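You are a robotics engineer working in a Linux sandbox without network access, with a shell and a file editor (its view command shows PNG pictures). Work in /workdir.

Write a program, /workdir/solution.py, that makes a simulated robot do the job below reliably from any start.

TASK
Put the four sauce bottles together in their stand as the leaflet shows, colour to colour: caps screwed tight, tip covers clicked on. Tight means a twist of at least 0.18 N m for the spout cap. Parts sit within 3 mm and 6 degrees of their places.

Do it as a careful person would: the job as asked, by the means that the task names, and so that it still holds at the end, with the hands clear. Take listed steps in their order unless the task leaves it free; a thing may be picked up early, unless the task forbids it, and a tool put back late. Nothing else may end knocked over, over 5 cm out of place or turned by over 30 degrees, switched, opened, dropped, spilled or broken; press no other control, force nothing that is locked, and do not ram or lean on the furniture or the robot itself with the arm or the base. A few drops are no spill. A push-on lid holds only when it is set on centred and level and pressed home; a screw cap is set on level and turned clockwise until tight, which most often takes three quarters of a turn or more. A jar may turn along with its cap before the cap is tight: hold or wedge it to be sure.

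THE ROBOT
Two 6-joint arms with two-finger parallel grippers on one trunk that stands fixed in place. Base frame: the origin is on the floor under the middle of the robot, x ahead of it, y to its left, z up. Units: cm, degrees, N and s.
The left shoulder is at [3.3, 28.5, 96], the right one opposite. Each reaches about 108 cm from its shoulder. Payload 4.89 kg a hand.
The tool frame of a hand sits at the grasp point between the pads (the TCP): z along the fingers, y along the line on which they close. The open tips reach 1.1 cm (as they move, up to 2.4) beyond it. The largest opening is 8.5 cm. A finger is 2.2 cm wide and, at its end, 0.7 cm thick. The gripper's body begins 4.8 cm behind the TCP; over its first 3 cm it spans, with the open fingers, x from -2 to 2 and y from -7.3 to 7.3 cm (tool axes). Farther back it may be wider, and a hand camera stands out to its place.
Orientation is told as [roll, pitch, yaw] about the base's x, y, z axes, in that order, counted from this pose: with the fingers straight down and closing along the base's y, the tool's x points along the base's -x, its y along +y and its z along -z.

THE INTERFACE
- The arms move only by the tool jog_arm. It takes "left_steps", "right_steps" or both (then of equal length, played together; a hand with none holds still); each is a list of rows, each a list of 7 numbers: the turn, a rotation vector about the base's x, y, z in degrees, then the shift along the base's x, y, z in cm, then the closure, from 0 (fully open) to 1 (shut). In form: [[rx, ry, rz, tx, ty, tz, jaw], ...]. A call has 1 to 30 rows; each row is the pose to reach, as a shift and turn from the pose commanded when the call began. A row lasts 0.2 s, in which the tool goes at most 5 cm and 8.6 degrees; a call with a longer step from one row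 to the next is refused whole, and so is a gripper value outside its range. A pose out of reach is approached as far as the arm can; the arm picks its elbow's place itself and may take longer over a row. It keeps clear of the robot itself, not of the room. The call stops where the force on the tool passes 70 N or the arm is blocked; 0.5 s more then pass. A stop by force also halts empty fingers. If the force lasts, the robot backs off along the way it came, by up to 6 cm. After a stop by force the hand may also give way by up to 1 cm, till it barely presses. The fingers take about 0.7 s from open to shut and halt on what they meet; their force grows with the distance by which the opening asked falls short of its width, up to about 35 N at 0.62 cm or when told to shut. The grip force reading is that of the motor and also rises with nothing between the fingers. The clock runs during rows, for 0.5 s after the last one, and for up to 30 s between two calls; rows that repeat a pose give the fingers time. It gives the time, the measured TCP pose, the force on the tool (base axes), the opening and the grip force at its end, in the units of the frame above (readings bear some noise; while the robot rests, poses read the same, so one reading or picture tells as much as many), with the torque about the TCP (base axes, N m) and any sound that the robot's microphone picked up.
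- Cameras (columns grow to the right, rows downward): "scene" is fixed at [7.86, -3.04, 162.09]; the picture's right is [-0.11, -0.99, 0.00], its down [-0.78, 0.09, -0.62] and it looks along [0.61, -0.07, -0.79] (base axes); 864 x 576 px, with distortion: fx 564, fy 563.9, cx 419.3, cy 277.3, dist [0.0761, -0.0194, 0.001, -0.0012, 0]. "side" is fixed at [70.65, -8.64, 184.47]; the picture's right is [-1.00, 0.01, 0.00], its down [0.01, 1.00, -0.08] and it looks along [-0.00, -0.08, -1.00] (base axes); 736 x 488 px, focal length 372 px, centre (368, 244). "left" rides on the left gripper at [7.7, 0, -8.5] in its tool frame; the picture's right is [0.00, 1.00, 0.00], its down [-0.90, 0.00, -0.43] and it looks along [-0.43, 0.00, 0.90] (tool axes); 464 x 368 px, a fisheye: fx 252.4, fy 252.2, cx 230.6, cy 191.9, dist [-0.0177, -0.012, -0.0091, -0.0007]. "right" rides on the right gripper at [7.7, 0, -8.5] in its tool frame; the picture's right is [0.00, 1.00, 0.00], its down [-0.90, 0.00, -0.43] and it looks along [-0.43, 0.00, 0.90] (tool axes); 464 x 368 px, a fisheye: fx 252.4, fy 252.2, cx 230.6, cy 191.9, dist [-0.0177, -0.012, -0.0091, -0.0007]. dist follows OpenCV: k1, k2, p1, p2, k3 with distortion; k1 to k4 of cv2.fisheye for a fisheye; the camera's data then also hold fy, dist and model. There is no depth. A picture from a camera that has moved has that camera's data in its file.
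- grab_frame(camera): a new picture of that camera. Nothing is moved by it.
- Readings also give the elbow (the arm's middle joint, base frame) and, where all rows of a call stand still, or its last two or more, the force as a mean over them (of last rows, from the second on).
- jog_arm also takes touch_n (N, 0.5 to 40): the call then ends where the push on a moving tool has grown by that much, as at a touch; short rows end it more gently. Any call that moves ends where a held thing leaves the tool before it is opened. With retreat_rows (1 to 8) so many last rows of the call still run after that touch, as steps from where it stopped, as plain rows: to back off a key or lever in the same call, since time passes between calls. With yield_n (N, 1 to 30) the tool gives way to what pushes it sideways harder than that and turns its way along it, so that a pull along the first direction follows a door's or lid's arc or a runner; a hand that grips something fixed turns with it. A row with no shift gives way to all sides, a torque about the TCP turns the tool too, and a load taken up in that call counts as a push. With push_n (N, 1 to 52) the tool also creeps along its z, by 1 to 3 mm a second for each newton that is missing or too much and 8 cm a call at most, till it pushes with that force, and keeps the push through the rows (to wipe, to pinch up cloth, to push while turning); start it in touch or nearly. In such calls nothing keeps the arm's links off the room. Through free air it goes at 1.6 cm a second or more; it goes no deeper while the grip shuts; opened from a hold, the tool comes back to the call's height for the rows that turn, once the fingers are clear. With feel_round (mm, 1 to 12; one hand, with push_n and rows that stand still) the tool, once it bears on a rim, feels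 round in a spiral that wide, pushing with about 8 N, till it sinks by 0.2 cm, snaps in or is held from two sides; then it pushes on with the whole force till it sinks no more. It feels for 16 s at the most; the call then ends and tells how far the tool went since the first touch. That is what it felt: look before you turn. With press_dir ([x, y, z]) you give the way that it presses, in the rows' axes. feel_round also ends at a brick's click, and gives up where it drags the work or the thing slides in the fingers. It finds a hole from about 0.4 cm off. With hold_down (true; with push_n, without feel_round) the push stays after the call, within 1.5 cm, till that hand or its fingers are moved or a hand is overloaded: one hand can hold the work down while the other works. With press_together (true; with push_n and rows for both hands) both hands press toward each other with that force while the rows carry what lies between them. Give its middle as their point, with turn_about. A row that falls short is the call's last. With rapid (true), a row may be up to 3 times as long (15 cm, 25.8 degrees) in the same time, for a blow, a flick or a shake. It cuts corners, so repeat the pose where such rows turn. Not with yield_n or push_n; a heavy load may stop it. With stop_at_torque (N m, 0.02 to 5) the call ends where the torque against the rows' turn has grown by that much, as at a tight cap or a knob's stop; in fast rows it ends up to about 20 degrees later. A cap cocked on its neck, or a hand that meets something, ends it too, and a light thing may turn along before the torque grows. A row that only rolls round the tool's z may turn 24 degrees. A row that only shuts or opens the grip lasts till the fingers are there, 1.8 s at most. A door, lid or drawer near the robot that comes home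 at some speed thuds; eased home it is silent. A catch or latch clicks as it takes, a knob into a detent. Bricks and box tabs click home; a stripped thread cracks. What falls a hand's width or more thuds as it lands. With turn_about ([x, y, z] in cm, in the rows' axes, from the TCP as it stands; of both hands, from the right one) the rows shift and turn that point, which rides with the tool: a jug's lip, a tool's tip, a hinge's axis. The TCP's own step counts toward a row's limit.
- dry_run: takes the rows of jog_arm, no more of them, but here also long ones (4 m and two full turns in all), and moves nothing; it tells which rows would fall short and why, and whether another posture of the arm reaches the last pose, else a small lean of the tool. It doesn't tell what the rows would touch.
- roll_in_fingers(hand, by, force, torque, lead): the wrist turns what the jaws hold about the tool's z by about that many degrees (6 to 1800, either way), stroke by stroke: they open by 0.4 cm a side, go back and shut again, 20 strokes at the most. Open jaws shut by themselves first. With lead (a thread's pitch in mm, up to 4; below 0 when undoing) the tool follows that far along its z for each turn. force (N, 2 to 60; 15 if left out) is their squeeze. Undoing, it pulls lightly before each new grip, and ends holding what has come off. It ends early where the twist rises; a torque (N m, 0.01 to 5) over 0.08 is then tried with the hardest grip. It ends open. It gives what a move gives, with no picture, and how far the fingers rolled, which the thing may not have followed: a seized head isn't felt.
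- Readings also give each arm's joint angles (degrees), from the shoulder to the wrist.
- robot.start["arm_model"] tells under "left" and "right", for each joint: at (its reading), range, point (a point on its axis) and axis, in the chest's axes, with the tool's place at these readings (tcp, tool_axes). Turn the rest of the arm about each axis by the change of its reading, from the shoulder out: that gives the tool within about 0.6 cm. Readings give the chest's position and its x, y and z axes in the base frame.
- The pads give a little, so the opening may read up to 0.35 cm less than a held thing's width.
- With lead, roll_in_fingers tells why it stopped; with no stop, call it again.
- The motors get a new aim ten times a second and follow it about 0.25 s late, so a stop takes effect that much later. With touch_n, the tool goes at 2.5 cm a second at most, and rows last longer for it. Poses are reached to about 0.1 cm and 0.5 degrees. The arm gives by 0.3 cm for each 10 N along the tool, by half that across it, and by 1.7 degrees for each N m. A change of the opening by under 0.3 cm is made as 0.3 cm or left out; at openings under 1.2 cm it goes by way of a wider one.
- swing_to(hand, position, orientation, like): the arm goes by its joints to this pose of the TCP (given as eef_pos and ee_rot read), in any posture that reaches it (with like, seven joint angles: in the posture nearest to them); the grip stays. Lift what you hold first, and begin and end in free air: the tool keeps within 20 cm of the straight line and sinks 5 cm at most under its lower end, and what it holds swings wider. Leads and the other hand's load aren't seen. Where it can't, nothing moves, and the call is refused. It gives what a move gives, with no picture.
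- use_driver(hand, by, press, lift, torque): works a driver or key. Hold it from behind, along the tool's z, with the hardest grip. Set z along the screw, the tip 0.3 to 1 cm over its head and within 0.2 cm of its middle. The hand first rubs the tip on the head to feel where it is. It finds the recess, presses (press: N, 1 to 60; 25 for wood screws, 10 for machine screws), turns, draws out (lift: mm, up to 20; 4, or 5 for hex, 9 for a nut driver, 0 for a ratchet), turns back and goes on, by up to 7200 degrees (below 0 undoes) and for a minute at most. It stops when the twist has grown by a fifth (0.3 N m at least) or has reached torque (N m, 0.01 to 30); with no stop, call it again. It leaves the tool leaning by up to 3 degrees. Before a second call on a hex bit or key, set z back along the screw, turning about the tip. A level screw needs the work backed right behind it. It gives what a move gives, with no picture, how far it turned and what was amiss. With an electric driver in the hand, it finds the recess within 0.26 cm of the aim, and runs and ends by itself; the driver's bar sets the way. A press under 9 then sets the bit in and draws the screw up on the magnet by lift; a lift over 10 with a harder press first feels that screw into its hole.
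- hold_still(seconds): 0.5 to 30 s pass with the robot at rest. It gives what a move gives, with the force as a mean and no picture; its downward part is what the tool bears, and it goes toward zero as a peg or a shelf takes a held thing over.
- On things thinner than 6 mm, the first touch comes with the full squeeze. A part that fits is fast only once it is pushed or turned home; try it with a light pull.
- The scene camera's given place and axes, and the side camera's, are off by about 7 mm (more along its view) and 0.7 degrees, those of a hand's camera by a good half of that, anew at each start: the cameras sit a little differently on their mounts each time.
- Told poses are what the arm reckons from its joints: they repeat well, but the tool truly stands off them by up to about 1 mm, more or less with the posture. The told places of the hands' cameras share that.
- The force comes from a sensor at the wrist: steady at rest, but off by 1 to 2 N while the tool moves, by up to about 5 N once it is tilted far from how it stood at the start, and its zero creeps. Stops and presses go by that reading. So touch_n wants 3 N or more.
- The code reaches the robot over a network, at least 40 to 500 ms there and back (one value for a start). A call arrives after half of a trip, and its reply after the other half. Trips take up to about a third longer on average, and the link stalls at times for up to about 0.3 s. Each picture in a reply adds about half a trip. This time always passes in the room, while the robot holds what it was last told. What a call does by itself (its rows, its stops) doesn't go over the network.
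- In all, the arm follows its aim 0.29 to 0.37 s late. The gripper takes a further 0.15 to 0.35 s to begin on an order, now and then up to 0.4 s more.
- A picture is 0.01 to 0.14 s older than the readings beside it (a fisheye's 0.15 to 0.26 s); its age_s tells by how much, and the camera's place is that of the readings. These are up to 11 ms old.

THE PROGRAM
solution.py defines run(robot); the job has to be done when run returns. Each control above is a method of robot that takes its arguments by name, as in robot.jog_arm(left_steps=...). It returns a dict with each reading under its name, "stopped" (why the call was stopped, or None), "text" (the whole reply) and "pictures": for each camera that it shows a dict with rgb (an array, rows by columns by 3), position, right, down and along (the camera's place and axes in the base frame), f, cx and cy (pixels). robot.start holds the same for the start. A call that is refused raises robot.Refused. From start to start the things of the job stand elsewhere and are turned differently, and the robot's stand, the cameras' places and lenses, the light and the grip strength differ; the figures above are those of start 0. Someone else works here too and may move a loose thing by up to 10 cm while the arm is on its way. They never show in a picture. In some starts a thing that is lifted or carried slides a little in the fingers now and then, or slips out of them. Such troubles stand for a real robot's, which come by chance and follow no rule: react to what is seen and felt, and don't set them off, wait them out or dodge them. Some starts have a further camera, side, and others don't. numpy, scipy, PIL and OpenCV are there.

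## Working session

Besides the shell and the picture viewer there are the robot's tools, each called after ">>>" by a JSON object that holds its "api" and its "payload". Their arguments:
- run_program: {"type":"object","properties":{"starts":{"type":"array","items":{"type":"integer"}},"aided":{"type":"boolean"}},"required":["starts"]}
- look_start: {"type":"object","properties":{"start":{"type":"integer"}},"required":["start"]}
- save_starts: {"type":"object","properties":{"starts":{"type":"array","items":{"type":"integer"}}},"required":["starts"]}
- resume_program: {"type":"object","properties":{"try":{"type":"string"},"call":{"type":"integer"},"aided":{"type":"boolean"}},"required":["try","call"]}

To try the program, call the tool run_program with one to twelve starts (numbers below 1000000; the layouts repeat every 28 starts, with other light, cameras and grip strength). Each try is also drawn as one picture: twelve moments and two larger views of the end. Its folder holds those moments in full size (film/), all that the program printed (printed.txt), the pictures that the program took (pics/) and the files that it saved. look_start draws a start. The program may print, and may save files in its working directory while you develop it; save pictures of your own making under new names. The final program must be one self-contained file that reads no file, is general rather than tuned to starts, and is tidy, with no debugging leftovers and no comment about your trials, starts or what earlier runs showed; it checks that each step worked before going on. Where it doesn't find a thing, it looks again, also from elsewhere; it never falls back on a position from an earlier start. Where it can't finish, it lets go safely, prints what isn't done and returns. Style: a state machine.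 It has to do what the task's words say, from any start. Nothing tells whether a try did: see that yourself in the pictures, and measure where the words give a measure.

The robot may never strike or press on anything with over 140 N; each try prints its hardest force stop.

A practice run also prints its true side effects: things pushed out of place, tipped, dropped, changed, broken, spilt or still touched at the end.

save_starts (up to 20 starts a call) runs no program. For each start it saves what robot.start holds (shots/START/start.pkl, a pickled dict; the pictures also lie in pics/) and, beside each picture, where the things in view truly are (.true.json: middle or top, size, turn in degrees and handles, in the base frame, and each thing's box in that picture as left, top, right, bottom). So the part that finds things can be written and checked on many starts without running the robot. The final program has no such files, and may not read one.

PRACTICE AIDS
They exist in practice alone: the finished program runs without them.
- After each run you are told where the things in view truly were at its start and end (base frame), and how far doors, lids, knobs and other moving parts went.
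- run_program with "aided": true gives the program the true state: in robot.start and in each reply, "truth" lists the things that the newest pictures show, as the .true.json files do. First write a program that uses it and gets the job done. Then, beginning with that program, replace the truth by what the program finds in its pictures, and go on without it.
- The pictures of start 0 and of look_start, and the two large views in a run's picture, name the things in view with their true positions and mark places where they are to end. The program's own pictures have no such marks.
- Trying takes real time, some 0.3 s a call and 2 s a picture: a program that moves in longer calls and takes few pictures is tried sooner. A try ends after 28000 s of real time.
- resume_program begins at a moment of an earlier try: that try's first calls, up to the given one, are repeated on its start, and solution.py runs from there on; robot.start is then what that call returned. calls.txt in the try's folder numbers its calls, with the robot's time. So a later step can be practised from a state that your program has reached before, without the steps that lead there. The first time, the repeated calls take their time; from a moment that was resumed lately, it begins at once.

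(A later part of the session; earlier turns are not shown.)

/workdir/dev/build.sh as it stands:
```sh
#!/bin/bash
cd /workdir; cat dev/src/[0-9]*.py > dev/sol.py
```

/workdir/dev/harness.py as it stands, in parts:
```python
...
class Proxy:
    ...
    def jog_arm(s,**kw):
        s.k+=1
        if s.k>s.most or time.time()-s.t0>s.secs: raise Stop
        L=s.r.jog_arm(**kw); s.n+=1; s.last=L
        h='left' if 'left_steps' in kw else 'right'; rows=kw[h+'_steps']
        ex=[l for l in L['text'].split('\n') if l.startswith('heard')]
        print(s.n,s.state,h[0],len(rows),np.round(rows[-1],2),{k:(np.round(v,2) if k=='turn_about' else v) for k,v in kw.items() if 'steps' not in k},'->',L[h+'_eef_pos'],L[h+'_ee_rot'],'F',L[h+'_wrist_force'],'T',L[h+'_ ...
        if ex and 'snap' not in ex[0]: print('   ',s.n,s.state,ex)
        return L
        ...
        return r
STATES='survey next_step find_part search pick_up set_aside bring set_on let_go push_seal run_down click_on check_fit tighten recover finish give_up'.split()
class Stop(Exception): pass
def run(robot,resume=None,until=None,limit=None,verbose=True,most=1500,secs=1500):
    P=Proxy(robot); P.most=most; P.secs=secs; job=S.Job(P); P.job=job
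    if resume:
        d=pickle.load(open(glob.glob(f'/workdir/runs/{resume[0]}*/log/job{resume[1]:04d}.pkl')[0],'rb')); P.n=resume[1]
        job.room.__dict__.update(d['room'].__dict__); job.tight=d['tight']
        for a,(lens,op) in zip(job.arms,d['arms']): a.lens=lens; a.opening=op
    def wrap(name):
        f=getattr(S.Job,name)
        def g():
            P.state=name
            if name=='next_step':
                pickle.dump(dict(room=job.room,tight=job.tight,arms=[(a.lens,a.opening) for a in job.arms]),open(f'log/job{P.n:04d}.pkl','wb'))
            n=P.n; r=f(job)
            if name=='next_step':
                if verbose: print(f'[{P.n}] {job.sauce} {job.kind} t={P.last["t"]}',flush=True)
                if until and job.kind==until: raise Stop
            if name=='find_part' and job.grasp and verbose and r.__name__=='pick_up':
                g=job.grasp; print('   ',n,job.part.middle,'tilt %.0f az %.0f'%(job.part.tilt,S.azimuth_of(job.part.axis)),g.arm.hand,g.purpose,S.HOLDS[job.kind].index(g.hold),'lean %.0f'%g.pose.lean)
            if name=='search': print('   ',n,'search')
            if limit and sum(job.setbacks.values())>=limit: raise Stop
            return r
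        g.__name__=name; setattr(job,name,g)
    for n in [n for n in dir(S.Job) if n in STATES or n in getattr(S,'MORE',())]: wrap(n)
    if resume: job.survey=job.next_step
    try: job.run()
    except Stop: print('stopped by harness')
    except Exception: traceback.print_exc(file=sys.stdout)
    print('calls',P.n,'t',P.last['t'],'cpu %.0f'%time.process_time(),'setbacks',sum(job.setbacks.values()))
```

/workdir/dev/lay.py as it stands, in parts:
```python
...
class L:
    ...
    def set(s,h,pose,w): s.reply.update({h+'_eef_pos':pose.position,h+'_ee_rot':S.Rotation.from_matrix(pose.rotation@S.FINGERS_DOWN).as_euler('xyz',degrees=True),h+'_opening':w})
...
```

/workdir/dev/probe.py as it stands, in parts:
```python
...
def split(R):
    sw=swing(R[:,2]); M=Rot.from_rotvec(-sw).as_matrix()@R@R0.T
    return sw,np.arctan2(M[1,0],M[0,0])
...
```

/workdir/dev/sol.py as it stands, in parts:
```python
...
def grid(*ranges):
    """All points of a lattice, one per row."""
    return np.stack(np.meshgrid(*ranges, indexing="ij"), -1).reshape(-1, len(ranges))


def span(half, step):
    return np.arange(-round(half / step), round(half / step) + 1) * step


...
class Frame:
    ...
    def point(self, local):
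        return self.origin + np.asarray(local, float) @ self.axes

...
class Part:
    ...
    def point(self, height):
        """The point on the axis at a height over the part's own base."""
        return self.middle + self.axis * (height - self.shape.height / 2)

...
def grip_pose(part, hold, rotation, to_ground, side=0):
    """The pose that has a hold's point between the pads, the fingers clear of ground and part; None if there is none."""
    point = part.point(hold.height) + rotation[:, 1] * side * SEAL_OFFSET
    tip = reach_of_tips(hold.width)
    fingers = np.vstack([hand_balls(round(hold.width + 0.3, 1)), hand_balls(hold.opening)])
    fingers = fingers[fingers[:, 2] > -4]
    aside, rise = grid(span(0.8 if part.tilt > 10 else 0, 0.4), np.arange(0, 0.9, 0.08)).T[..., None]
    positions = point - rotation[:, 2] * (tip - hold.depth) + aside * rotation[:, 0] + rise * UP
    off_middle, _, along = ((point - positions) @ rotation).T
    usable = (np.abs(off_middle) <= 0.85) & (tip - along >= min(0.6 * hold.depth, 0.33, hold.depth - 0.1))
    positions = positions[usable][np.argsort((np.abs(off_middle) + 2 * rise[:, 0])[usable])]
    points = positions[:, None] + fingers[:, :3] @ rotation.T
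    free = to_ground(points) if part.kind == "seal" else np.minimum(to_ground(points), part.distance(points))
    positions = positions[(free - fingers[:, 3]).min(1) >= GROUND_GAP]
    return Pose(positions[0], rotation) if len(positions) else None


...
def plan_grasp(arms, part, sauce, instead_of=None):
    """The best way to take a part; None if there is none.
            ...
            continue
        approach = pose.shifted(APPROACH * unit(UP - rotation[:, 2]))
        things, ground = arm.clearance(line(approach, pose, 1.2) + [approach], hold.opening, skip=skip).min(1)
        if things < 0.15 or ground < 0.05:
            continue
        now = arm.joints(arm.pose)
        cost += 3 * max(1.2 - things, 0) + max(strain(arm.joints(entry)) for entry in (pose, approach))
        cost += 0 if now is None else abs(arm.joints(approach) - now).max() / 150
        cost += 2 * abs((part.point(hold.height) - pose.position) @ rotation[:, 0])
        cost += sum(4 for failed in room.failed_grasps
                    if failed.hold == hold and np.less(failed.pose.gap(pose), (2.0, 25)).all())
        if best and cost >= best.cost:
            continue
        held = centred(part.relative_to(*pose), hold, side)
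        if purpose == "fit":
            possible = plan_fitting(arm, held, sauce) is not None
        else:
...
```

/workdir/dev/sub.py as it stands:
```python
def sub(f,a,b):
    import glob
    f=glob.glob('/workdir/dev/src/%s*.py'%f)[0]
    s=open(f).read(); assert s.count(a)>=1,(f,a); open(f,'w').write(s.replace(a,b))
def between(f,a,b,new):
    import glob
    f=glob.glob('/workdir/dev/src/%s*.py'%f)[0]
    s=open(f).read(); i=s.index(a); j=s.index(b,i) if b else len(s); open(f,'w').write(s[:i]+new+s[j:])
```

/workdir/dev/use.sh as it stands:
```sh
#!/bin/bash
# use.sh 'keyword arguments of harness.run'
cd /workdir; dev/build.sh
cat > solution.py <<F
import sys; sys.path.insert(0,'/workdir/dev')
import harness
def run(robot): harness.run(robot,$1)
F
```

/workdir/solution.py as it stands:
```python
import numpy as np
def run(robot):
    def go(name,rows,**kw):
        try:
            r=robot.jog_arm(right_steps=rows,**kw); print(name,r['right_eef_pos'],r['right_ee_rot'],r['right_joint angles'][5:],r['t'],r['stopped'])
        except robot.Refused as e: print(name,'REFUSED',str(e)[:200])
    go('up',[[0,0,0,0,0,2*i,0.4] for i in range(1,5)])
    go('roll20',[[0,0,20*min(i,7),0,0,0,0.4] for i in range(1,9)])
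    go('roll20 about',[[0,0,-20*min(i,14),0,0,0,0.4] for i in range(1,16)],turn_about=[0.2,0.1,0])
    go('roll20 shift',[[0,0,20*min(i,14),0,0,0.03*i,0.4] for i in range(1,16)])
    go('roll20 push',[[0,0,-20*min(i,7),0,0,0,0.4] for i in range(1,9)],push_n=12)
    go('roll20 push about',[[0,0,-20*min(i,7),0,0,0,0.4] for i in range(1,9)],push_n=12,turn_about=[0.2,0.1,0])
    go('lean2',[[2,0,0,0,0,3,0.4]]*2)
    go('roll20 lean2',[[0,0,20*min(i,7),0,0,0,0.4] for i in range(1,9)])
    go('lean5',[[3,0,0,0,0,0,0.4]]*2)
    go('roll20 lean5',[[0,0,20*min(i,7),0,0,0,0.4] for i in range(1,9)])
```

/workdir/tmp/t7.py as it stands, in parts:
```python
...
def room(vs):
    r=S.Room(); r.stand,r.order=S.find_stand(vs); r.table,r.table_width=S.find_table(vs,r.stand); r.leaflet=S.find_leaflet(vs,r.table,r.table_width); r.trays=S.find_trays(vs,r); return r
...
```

```bash
cd /workdir/dev; python - <<'E'
from sub import *
sub('7_','''    aside, rise = grid(span(0.8 if part.tilt > 10 else 0, 0.4), np.arange(0, 0.9, 0.08)).T[..., None]
''','''    in_line = rotation[:, 2] @ part.axis < -0.999
    aside, rise = grid(span(0 if in_line else 0.8, 0.2), np.arange(0, 0.9, 0.08)).T[..., None]
''')
sub('7_','cost += 2 * abs((part.point(hold.height)','cost += abs((part.point(hold.height)')
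s=open('harness.py').read()
s=s.replace("most=1500,secs=1500):","most=1800,secs=4000,only=None):")
s=s.replace("    if resume:\n        d=","    start=int(os.getcwd().split('start')[-1]) if 'start' in os.getcwd() else None\n    print('cwd',os.getcwd())\n    if only and start in only: job.abandoned=set(S.SAUCES)-set(only[start].split(','))\n    if resume:\n        d=")
s=s.replace("check_fit tighten","check_fit hold_bottle tighten")
s=s.replace("and r.__name__=='pick_up':","and r and r.__name__=='pick_up':")
s=s.replace("if ex and 'snap' not in ex[0]:","if (ex and 'snap' not in ex[0]) or 'held thing' in str(L['stopped']):").replace("print('   ',s.n,s.state,ex)","print('   ',s.n,s.state,ex,L['stopped'])")
open('harness.py','w').write(s)
E
./build.sh; (OMP_NUM_THREADS=1 timeout 560 python lay.py $(seq 28 41) > ../tmp/l1.txt 2>&1 &  OMP_NUM_THREADS=1 timeout 560 python lay.py $(seq 42 55) > ../tmp/l2.txt 2>&1; wait); cat ../tmp/l1.txt ../tmp/l2.txt | grep -v '^[0-9]' | nl -ba -v28| cut -c1-330 | grep '[a-z]'; python lay.py -v 28 | tail -1;  head -3 ../runs/030*/printed.txt; ls ../runs/034*
```

```text
    29	     ycover 87/90: rmove4(0,c29) rfit0(45,c4) | rcover 77/90: rmove1(8,c23) rfit0(45,c4)
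    31	     ycap 106/90: rmove2(37,c29) rraise0(38,c9) rfit0(0,c1) | rcover 99/90: rmove1(23,c24) rfit0(45,c4)
    33	     gcover 73/90: rmove1(0,c23) rfit0(45,c4)
    37	     ycover 103/90: rmove1(45,c25) rfit0(45,c4)
    38	     ycover 71/90: rmove2(0,c25) rfit0(45,c4) | rcover 86/90: rmove4(0,c29) rfit0(45,c4)
    39	     bcover 88/90: rmove1(23,c24) rfit0(45,c4)
    41	     bcover 83/90: rmove4(0,c29) rfit0(45,c4) | gcover 103/90: rmove2(45,c27) rfit0(45,c4)
    42	     bvalve 93/180: rraise1(30,c17) rraise0(15,c12) rfit0(0,c1) | bcover 98/90: rmove3(23,c28) rfit0(45,c4)
    43	     gcover 105/90: rmove1(45,c25) rfit0(45,c4)
    46	     gcover 97/90: rmove1(23,c24) rfit0(45,c4)
    51	     bcap 88/121: rmove2(30,c27) rraise0(57,c15) rfit0(0,c1)
     bbottle 72/0: rfit0(0,c1) | ybottle 78/0: rfit0(0,c1) | rbottle 54/0: rfit0(0,c0) | gbottle 58/0: rfit0(0,c1) | bseal 58/0: rfit0(0,c1) | yseal 64/0: rfit0(0,c1) | rseal 59/0: rfit0(0,c1) | gseal 66/0: rfit0(0,c1) | bvalve 82/0: rfit0(0,c1) | yvalve 70/0: rfit0(0,c1) | rvalve 58/0: rfit0(0,c0) | gvalve 88/0: rraise0(15,c7) rfit0(0,c1) | bcap 95/120: rmove0(23,c21) rraise0(45,c12) rfit0(0,c1) | ycap 91/0: rfit0(0,c2) | rcap 86/90: rraise0(15,c11) rfit0(0,c1) | gcap 85/0: rfit0(0,c1) | bcover 64/90: rfit0(45,c5) | ycover 104/90: rmove0(45,c26) rfit0(45,c4) | rcover 101/90: rmove0(30,c22) rfit0(45,c4) | gcover 61/90: rmove0(8,c21) rfit0(45,c4)
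[268] brown cap t=477.6
    268 [100.81 -42.32  73.66] tilt 121 az -49 right move 0 lean 23
    282 [ 79.52 -29.21  74.23] tilt 120 az -150 right raise 0 lean 45
calls.txt
film
film.png
pics
printed.txt
solution.py
```

```bash
cd /workdir/dev; python - <<'E'
s=open('harness.py').read()
i=s.index("    start=int(os"); j=s.index("    if resume:\n        d=")
s=s[:i]+s[j:]
s=s.replace("            if name=='search':","""            if name=='survey' and only:
                def hard(x):
                    G=[S.plan_grasp(job.arms,p,x) for p in job.room.loose if p.colour==x and p.kind in('cap','cover')]
                    return max(g.cost if g else 99 for g in G)
                job.abandoned=set(sorted(S.SAUCES,key=hard)[:4-only])
            if name=='search':""")
open('harness.py','w').write(s)
E
./use.sh "limit=4,secs=1500,only=1"
```

```text
(no output)
```

>>> {"api": "run_program", "payload": {"starts": [29,31,41,51]}}

```text
start 29: the program ran to its end; ended at 446 s after 200 calls; force stops 0; side effects: none; picture: runs/035_start29/film.png
truly, at the start (base frame, cm): bottle stand middle [72.6, 8.2, 74.4], turned -48.0 degrees; chocolate bottle middle [54.0, 31.9, 79.1], turned -45.0 degrees; neck seal middle [45.1, 30.1, 73.6], turned -45.0 degrees; drip valve middle [90.5, -34.0, 73.0], turned -66.0 degrees; caramel bottle middle [63.8, 31.7, 79.1], turned 30.0 degrees; neck seal middle [51.5, 23.7, 73.6], turned -45.0 degrees; drip valve middle [95.0, -11.4, 73.6], turned -45.0 degrees; berry bottle middle [72.6, 24.3, 78.5], turned -144.0 degrees; neck seal middle [43.7, 22.3, 73.6], turned -45.0 degrees; drip valve middle [70.1, -9.9, 73.0], turned 79.0 degrees; mint bottle middle [64.9, 50.7, 78.5], turned -89.0 degrees;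 neck seal middle [50.8, 16.0, 73.6], turned -45.0 degrees; drip valve middle [75.1, -13.3, 73.0], turned 149.0 degrees; spout cap middle [88.6, 14.4, 73.7], turned -78.0 degrees; tip cover middle [83.9, -24.8, 72.7], turned -28.0 degrees; spout cap middle [104.6, -10.3, 75.3], turned -45.0 degrees
truly, at the end (base frame, cm): bottle stand middle [72.6, 8.2, 74.4], turned -48.0 degrees; chocolate bottle middle [54.0, 31.9, 79.1], turned -45.0 degrees; neck seal middle [45.1, 30.1, 73.6], turned -45.0 degrees; drip valve middle [90.5, -34.0, 73.0], turned -66.0 degrees; caramel bottle middle [70.8, 11.4, 79.5], turned -33.0 degrees; neck seal middle [51.5, 23.7, 73.6], turned -45.0 degrees; drip valve middle [95.0, -11.4, 73.6], turned -45.0 degrees; berry bottle middle [72.6, 24.3, 78.5], turned -144.0 degrees; neck seal middle [43.7, 22.3, 73.6], turned -45.0 degrees; drip valve middle [70.1, -9.9, 73.0], turned 79.0 degrees; mint bottle middle [64.9, 50.7, 78.5], turned -89.0 degrees; neck seal middle [70.9, 11.4, 84.4], turned -62.0 degrees; drip valve middle [70.9, 11.4, 86.3], turned 88.0 degrees; spout cap middle [88.6, 14.4, 73.7], turned -78.0 degrees; tip cover middle [83.9, -24.8, 72.7], turned -28.0 degrees; spout cap middle [70.8, 11.4, 87.4], turned 174.0 degrees
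[20] yellow bottle t=37.1
    20 [63.92 31.7  79.1 ] tilt 0 az 0 left fit 0 lean 0
[41] yellow seal t=95.4
    41 [50.69 15.96 73.65] tilt 0 az 0 right fit 0 lean 0
[67] yellow valve t=152.6
    67 [ 75.04 -13.23  72.99] tilt 1 az -166 right fit 0 lean 0
[84] yellow cap t=181.7
    84 [104.44 -10.25  75.36] tilt 0 az 175 right raise 0 lean 38
    99 [59.1   4.34 74.76] tilt 0 az -121 right fit 0 lean 0
[142] yellow twist t=307.3
[160] yellow cover t=349.6
    160 [ 91.81 -26.39  73.26] tilt 90 az 138 right move 4 lean 0
    177 [58.96  4.21 72.66] tilt 90 az -163 right fit 0 lean 45
Setback in bring: the yellow cover is not seen between the fingers.
Traceback (most recent call last):
  File "/workdir/dev/harness.py", line 57, in run
    try: job.run()
         ~~~~~~~^^
  File "/workdir/dev/sol.py", line 1684, in run
    state = state()
  File "/workdir/dev/harness.py", line 40, in g
    n=P.n; r=f(job)
             ~^^^^^
  File "/workdir/dev/sol.py", line 1781, in find_part
    self.first_look = arm.look_at(point, CLOSE_LOOK, [self.part], side)
                      ~~~~~~~~~~~^^^^^^^^^^^^^^^^^^^^^^^^^^^^^^^^^^^^^^
  File "/workdir/dev/sol.py", line 1382, in look_at
    return self.look()
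           ~~~~~~~~~^^
  File "/workdir/dev/sol.py", line 1359, in look
    return View(self.picture(), self.lens, self.width)
                ~~~~~~~~~~~~^^
  File "/workdir/dev/sol.py", line 1356, in picture
    return self.link.robot.grab_frame(camera=self.hand)["pictures"][self.hand]
           ~~~~~~~~~~~~~~~~~~~~~~~~~~^^^^^^^^^^^^^^^^^^
  File "/workdir/dev/harness.py", line 24, in grab_frame
    pickle.dump(e,open(f'log/{s.n:04d}.pkl','wb')); print(s.n,s.state,'picture',camera,file=s.calls,flush=True)
    ~~~~~~~~~~~^^^^^^^^^^^^^^^^^^^^^^^^^^^^^^^^^^^
TypeError: cannot pickle 'TextIOWrapper' instances
calls 200 t 445.8 cpu 30 setbacks 1

start 31: the program ran to its end; ended at 262 s after 108 calls; force stops 0; side effects: none; picture: runs/035_start31/film.png
truly, at the start (base frame, cm): bottle stand middle [66.0, -7.0, 74.4], turned -45.0 degrees; chocolate bottle middle [46.9, 17.7, 79.1], turned -45.0 degrees; neck seal middle [38.0, 16.0, 73.6], turned -45.0 degrees; drip valve middle [84.5, -51.0, 73.0], turned 133.0 degrees; caramel bottle middle [41.8, 22.1, 79.1], turned 142.0 degrees; neck seal middle [44.4, 9.6, 73.6], turned -45.0 degrees; drip valve middle [86.5, -27.5, 73.6], turned -45.0 degrees; berry bottle middle [61.8, 35.0, 78.5], turned 25.0 degrees; neck seal middle [36.6, 8.2, 73.6], turned -45.0 degrees; drip valve middle [77.3, -40.4, 73.3], turned -34.0 degrees; mint bottle middle [34.4, 0.6, 78.5], turned 38.0 degrees; neck seal middle [43.7, 1.8, 73.6], turned -45.0 degrees; drip valve middle [94.3, -44.3, 73.0], turned 103.0 degrees; spout cap middle [78.6, -5.9, 73.7], turned -86.0 degrees; tip cover middle [63.5, -26.1, 72.7], turned 120.0 degrees; spout cap middle [108.6, -17.4, 74.2], turned 151.0 degrees
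truly, at the end (base frame, cm): bottle stand middle [66.0, -7.0, 74.4], turned -45.0 degrees; chocolate bottle middle [46.9, 17.7, 79.1], turned -45.0 degrees; neck seal middle [64.1, -3.9, 84.4], turned -134.0 degrees; drip valve middle [84.5, -51.0, 73.0], turned 133.0 degrees; caramel bottle middle [64.1, -3.9, 79.5], turned 142.0 degrees; neck seal middle [44.4, 9.6, 73.6], turned -45.0 degrees; drip valve middle [64.1, -3.8, 86.3], turned -1.0 degrees; berry bottle middle [61.8, 35.0, 78.5], turned 25.0 degrees; neck seal middle [36.6, 8.2, 73.6], turned -45.0 degrees; drip valve middle [77.3, -40.4, 73.3], turned -34.0 degrees; mint bottle middle [34.4, 0.6, 78.5], turned 38.0 degrees; neck seal middle [43.7, 1.8, 73.6], turned -45.0 degrees; drip valve middle [94.3, -44.3, 73.0], turned 103.0 degrees; spout cap middle [78.6, -5.9, 73.7], turned -86.0 degrees; tip cover middle [63.5, -26.1, 72.7], turned 120.0 degrees; spout cap middle [76.4, -33.2, 75.8], turned -43.0 degrees
[20] yellow bottle t=41.6
    20 [41.71 22.1  79.1 ] tilt 0 az 0 right fit 0 lean 0
[40] yellow seal t=99.0
    40 [37.94 16.01 73.65] tilt 0 az 0 right fit 0 lean 0
[61] yellow valve t=146.8
    61 [ 86.46 -27.41  73.59] tilt 1 az 162 right fit 0 lean 0
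[78] yellow cap t=181.7
    78 [108.61 -17.29  74.21] tilt 90 az 151 right move 2 lean 41
    93 [ 78.25 -28.28  74.84] tilt 89 az -170 right raise 0 lean 38
    102 set_aside [] stopped in row 12 (right hand): the held thing left the tool; the commanded pose is now the measured one
Setback in set_aside: the yellow cap has slipped.
Traceback (most recent call last):
  File "/workdir/dev/harness.py", line 57, in run
    try: job.run()
         ~~~~~~~^^
  File "/workdir/dev/sol.py", line 1684, in run
    state = state()
  File "/workdir/dev/harness.py", line 40, in g
    n=P.n; r=f(job)
             ~^^^^^
  File "/workdir/dev/sol.py", line 1815, in search
    for views in lookouts():
                 ~~~~~~~~^^
  File "/workdir/dev/sol.py", line 1810, in lookouts
    yield look(place, -room.stand.v) + look(place, room.stand.u)
          ~~~~^^^^^^^^^^^^^^^^^^^^^^
  File "/workdir/dev/sol.py", line 1804, in look
    return [arm.look_at(place, WIDE_LOOK, side=side)]
            ~~~~~~~~~~~^^^^^^^^^^^^^^^^^^^^^^^^^^^^^
  File "/workdir/dev/sol.py", line 1382, in look_at
    return self.look()
           ~~~~~~~~~^^
  File "/workdir/dev/sol.py", line 1359, in look
    return View(self.picture(), self.lens, self.width)
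                ~~~~~~~~~~~~^^
  File "/workdir/dev/sol.py", line 1356, in picture
    return self.link.robot.grab_frame(camera=self.hand)["pictures"][self.hand]
           ~~~~~~~~~~~~~~~~~~~~~~~~~~^^^^^^^^^^^^^^^^^^
  File "/workdir/dev/harness.py", line 24, in grab_frame
    pickle.dump(e,open(f'log/{s.n:04d}.pkl','wb')); print(s.n,s.state,'picture',camera,file=s.calls,flush=True)
    ~~~~~~~~~~~^^^^^^^^^^^^^^^^^^^^^^^^^^^^^^^^^^^
TypeError: cannot pickle 'TextIOWrapper' instances
calls 108 t 261.2 cpu 25 setbacks 1

start 41: the program ran to its end; ended at 451 s after 181 calls; force stops 0; side effects: none; picture: runs/035_start41/film.png
truly, at the start (base frame, cm): bottle stand middle [69.3, -2.5, 74.4], turned -44.0 degrees; chocolate bottle middle [50.4, 21.3, 79.1], turned -45.0 degrees; neck seal middle [41.6, 19.5, 73.6], turned -45.0 degrees; drip valve middle [78.3, -35.0, 73.0], turned -165.0 degrees; caramel bottle middle [74.1, 8.5, 78.5], turned -157.0 degrees; neck seal middle [47.9, 13.1, 73.6], turned -45.0 degrees; drip valve middle [89.7, -23.3, 73.6], turned -44.0 degrees; berry bottle middle [58.3, -10.4, 78.5], turned -38.0 degrees; neck seal middle [40.2, 11.7, 73.6], turned -45.0 degrees; drip valve middle [65.6, -23.8, 73.0], turned -162.0 degrees; mint bottle middle [52.0, 31.4, 79.1], turned -11.0 degrees; neck seal middle [47.2, 5.4, 73.6], turned -45.0 degrees; drip valve middle [89.8, -47.0, 73.0], turned -63.0 degrees; spout cap middle [70.4, -32.9, 73.7], turned -107.0 degrees; tip cover middle [88.8, -38.0, 73.3], turned -169.0 degrees; spout cap middle [97.0, -42.5, 74.2], turned -89.0 degrees
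truly, at the end (base frame, cm): bottle stand middle [69.3, -2.5, 74.4], turned -44.0 degrees; chocolate bottle middle [50.4, 21.3, 79.1], turned -45.0 degrees; neck seal middle [77.7, -9.2, 84.4], turned -79.0 degrees; drip valve middle [78.3, -35.0, 73.0], turned -165.0 degrees; caramel bottle middle [74.1, 8.5, 78.5], turned -157.0 degrees; neck seal middle [47.9, 13.1, 73.6], turned -45.0 degrees; drip valve middle [77.7, -9.2, 86.3], turned -124.0 degrees; berry bottle middle [58.3, -10.4, 78.5], turned -38.0 degrees; neck seal middle [40.2, 11.7, 73.6], turned -45.0 degrees; drip valve middle [65.6, -23.8, 73.0], turned -162.0 degrees; mint bottle middle [77.7, -9.2, 79.5], turned -150.0 degrees; neck seal middle [47.2, 5.4, 73.6], turned -45.0 degrees; drip valve middle [89.8, -47.0, 73.0], turned -63.0 degrees; spout cap middle [70.4, -32.9, 73.7], turned -107.0 degrees; tip cover middle [88.5, -38.3, 73.3], turned -129.0 degrees; spout cap middle [97.0, -42.5, 74.2], turned -89.0 degrees
[18] green bottle t=39.2
    18 [52.   31.42 79.1 ] tilt 0 az 0 right fit 0 lean 0
[36] green seal t=95.3
    36 [41.59 19.54 73.65] tilt 0 az 0 right fit 0 lean 0
[59] green valve t=146.1
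    59 [ 89.82 -23.28  73.59] tilt 1 az 136 right fit 0 lean 0
[76] green cap t=180.3
    76 [ 91.8  -16.17  75.37] tilt 0 az 80 right fit 0 lean 0
[120] green twist t=290.6
[142] green cover t=346.2
    142 [107.96 -28.38  72.66] tilt 90 az 135 right move 2 lean 45
    159 [ 82.33 -24.75  73.26] tilt 90 az 178 right fit 0 lean 45
Setback in bring: the green cover is not seen between the fingers.
Traceback (most recent call last):
  File "/workdir/dev/harness.py", line 57, in run
    try: job.run()
         ~~~~~~~^^
  File "/workdir/dev/sol.py", line 1684, in run
    state = state()
  File "/workdir/dev/harness.py", line 40, in g
    n=P.n; r=f(job)
             ~^^^^^
  File "/workdir/dev/sol.py", line 1781, in find_part
    self.first_look = arm.look_at(point, CLOSE_LOOK, [self.part], side)
                      ~~~~~~~~~~~^^^^^^^^^^^^^^^^^^^^^^^^^^^^^^^^^^^^^^
  File "/workdir/dev/sol.py", line 1382, in look_at
    return self.look()
           ~~~~~~~~~^^
  File "/workdir/dev/sol.py", line 1359, in look
    return View(self.picture(), self.lens, self.width)
                ~~~~~~~~~~~~^^
  File "/workdir/dev/sol.py", line 1356, in picture
    return self.link.robot.grab_frame(camera=self.hand)["pictures"][self.hand]
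           ~~~~~~~~~~~~~~~~~~~~~~~~~~^^^^^^^^^^^^^^^^^^
  File "/workdir/dev/harness.py", line 24, in grab_frame
    pickle.dump(e,open(f'log/{s.n:04d}.pkl','wb')); print(s.n,s.state,'picture',camera,file=s.calls,flush=True)
    ~~~~~~~~~~~^^^^^^^^^^^^^^^^^^^^^^^^^^^^^^^^^^^
TypeError: cannot pickle 'TextIOWrapper' instances
calls 181 t 450.2 cpu 27 setbacks 1

start 51: the program ran to its end; ended at 142 s after 60 calls; force stops 0; side effects: none; picture: runs/035_start51/film.png
truly, at the start (base frame, cm): bottle stand middle [66.0, -7.0, 74.4], turned -45.0 degrees; chocolate bottle middle [46.7, 17.4, 79.1], turned -49.0 degrees; neck seal middle [37.8, 16.3, 73.6], turned -49.0 degrees; drip valve middle [52.8, -7.7, 73.0], turned 138.0 degrees; caramel bottle middle [78.7, 3.0, 78.5], turned -160.0 degrees; neck seal middle [43.6, 9.5, 73.6], turned -49.0 degrees; drip valve middle [86.5, -27.5, 73.6], turned -45.0 degrees; berry bottle middle [56.9, 12.1, 79.1], turned 127.0 degrees; neck seal middle [35.8, 8.6, 73.6], turned -49.0 degrees; drip valve middle [59.0, -23.6, 73.0], turned -87.0 degrees; mint bottle middle [54.5, 19.8, 79.1], turned -49.0 degrees; neck seal middle [42.3, 1.7, 73.6], turned -49.0 degrees; drip valve middle [105.6, -34.8, 73.0], turned -41.0 degrees; spout cap middle [94.1, -49.0, 73.7], turned -65.0 degrees; tip cover middle [81.3, -48.1, 72.7], turned -157.0 degrees; spout cap middle [96.0, -26.5, 75.3], turned -45.0 degrees
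truly, at the end (base frame, cm): bottle stand middle [66.0, -7.0, 74.4], turned -45.0 degrees; chocolate bottle middle [58.9, 1.1, 79.5], turned -49.0 degrees; neck seal middle [68.5, 9.2, 72.2], turned -84.0 degrees; drip valve middle [52.8, -7.7, 73.0], turned 138.0 degrees; caramel bottle middle [78.7, 3.0, 78.5], turned -160.0 degrees; neck seal middle [43.6, 9.5, 73.6], turned -49.0 degrees; drip valve middle [86.5, -27.5, 73.6], turned -45.0 degrees; berry bottle middle [56.9, 12.1, 79.1], turned 127.0 degrees; neck seal middle [35.8, 8.6, 73.6], turned -49.0 degrees; drip valve middle [59.0, -23.6, 73.0], turned -87.0 degrees; mint bottle middle [54.5, 19.8, 79.1], turned -49.0 degrees; neck seal middle [42.3, 1.7, 73.6], turned -49.0 degrees; drip valve middle [105.6, -34.8, 73.0], turned -41.0 degrees; spout cap middle [94.1, -49.0, 73.7], turned -65.0 degrees; tip cover middle [81.3, -48.1, 72.7], turned -157.0 degrees; spout cap middle [96.0, -26.5, 75.3], turned -45.0 degrees
[20] brown bottle t=39.4
    20 [46.69 17.35 79.1 ] tilt 0 az 0 right fit 0 lean 0
[35] brown seal t=87.9
    35 [37.73 16.27 73.65] tilt 0 az 0 right fit 0 lean 0
Setback in bring: the stand is not in view.
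Traceback (most recent call last):
  File "/workdir/dev/harness.py", line 57, in run
    try: job.run()
         ~~~~~~~^^
  File "/workdir/dev/sol.py", line 1684, in run
    state = state()
  File "/workdir/dev/harness.py", line 40, in g
    n=P.n; r=f(job)
             ~^^^^^
  File "/workdir/dev/sol.py", line 1781, in find_part
    self.first_look = arm.look_at(point, CLOSE_LOOK, [self.part], side)
                      ~~~~~~~~~~~^^^^^^^^^^^^^^^^^^^^^^^^^^^^^^^^^^^^^^
  File "/workdir/dev/sol.py", line 1382, in look_at
    return self.look()
           ~~~~~~~~~^^
  File "/workdir/dev/sol.py", line 1359, in look
    return View(self.picture(), self.lens, self.width)
                ~~~~~~~~~~~~^^
  File "/workdir/dev/sol.py", line 1356, in picture
    return self.link.robot.grab_frame(camera=self.hand)["pictures"][self.hand]
           ~~~~~~~~~~~~~~~~~~~~~~~~~~^^^^^^^^^^^^^^^^^^
  File "/workdir/dev/harness.py", line 24, in grab_frame
    pickle.dump(e,open(f'log/{s.n:04d}.pkl','wb')); print(s.n,s.state,'picture',camera,file=s.calls,flush=True)
    ~~~~~~~~~~~^^^^^^^^^^^^^^^^^^^^^^^^^^^^^^^^^^^
TypeError: cannot pickle 'TextIOWrapper' instances
calls 60 t 141.7 cpu 21 setbacks 1
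```

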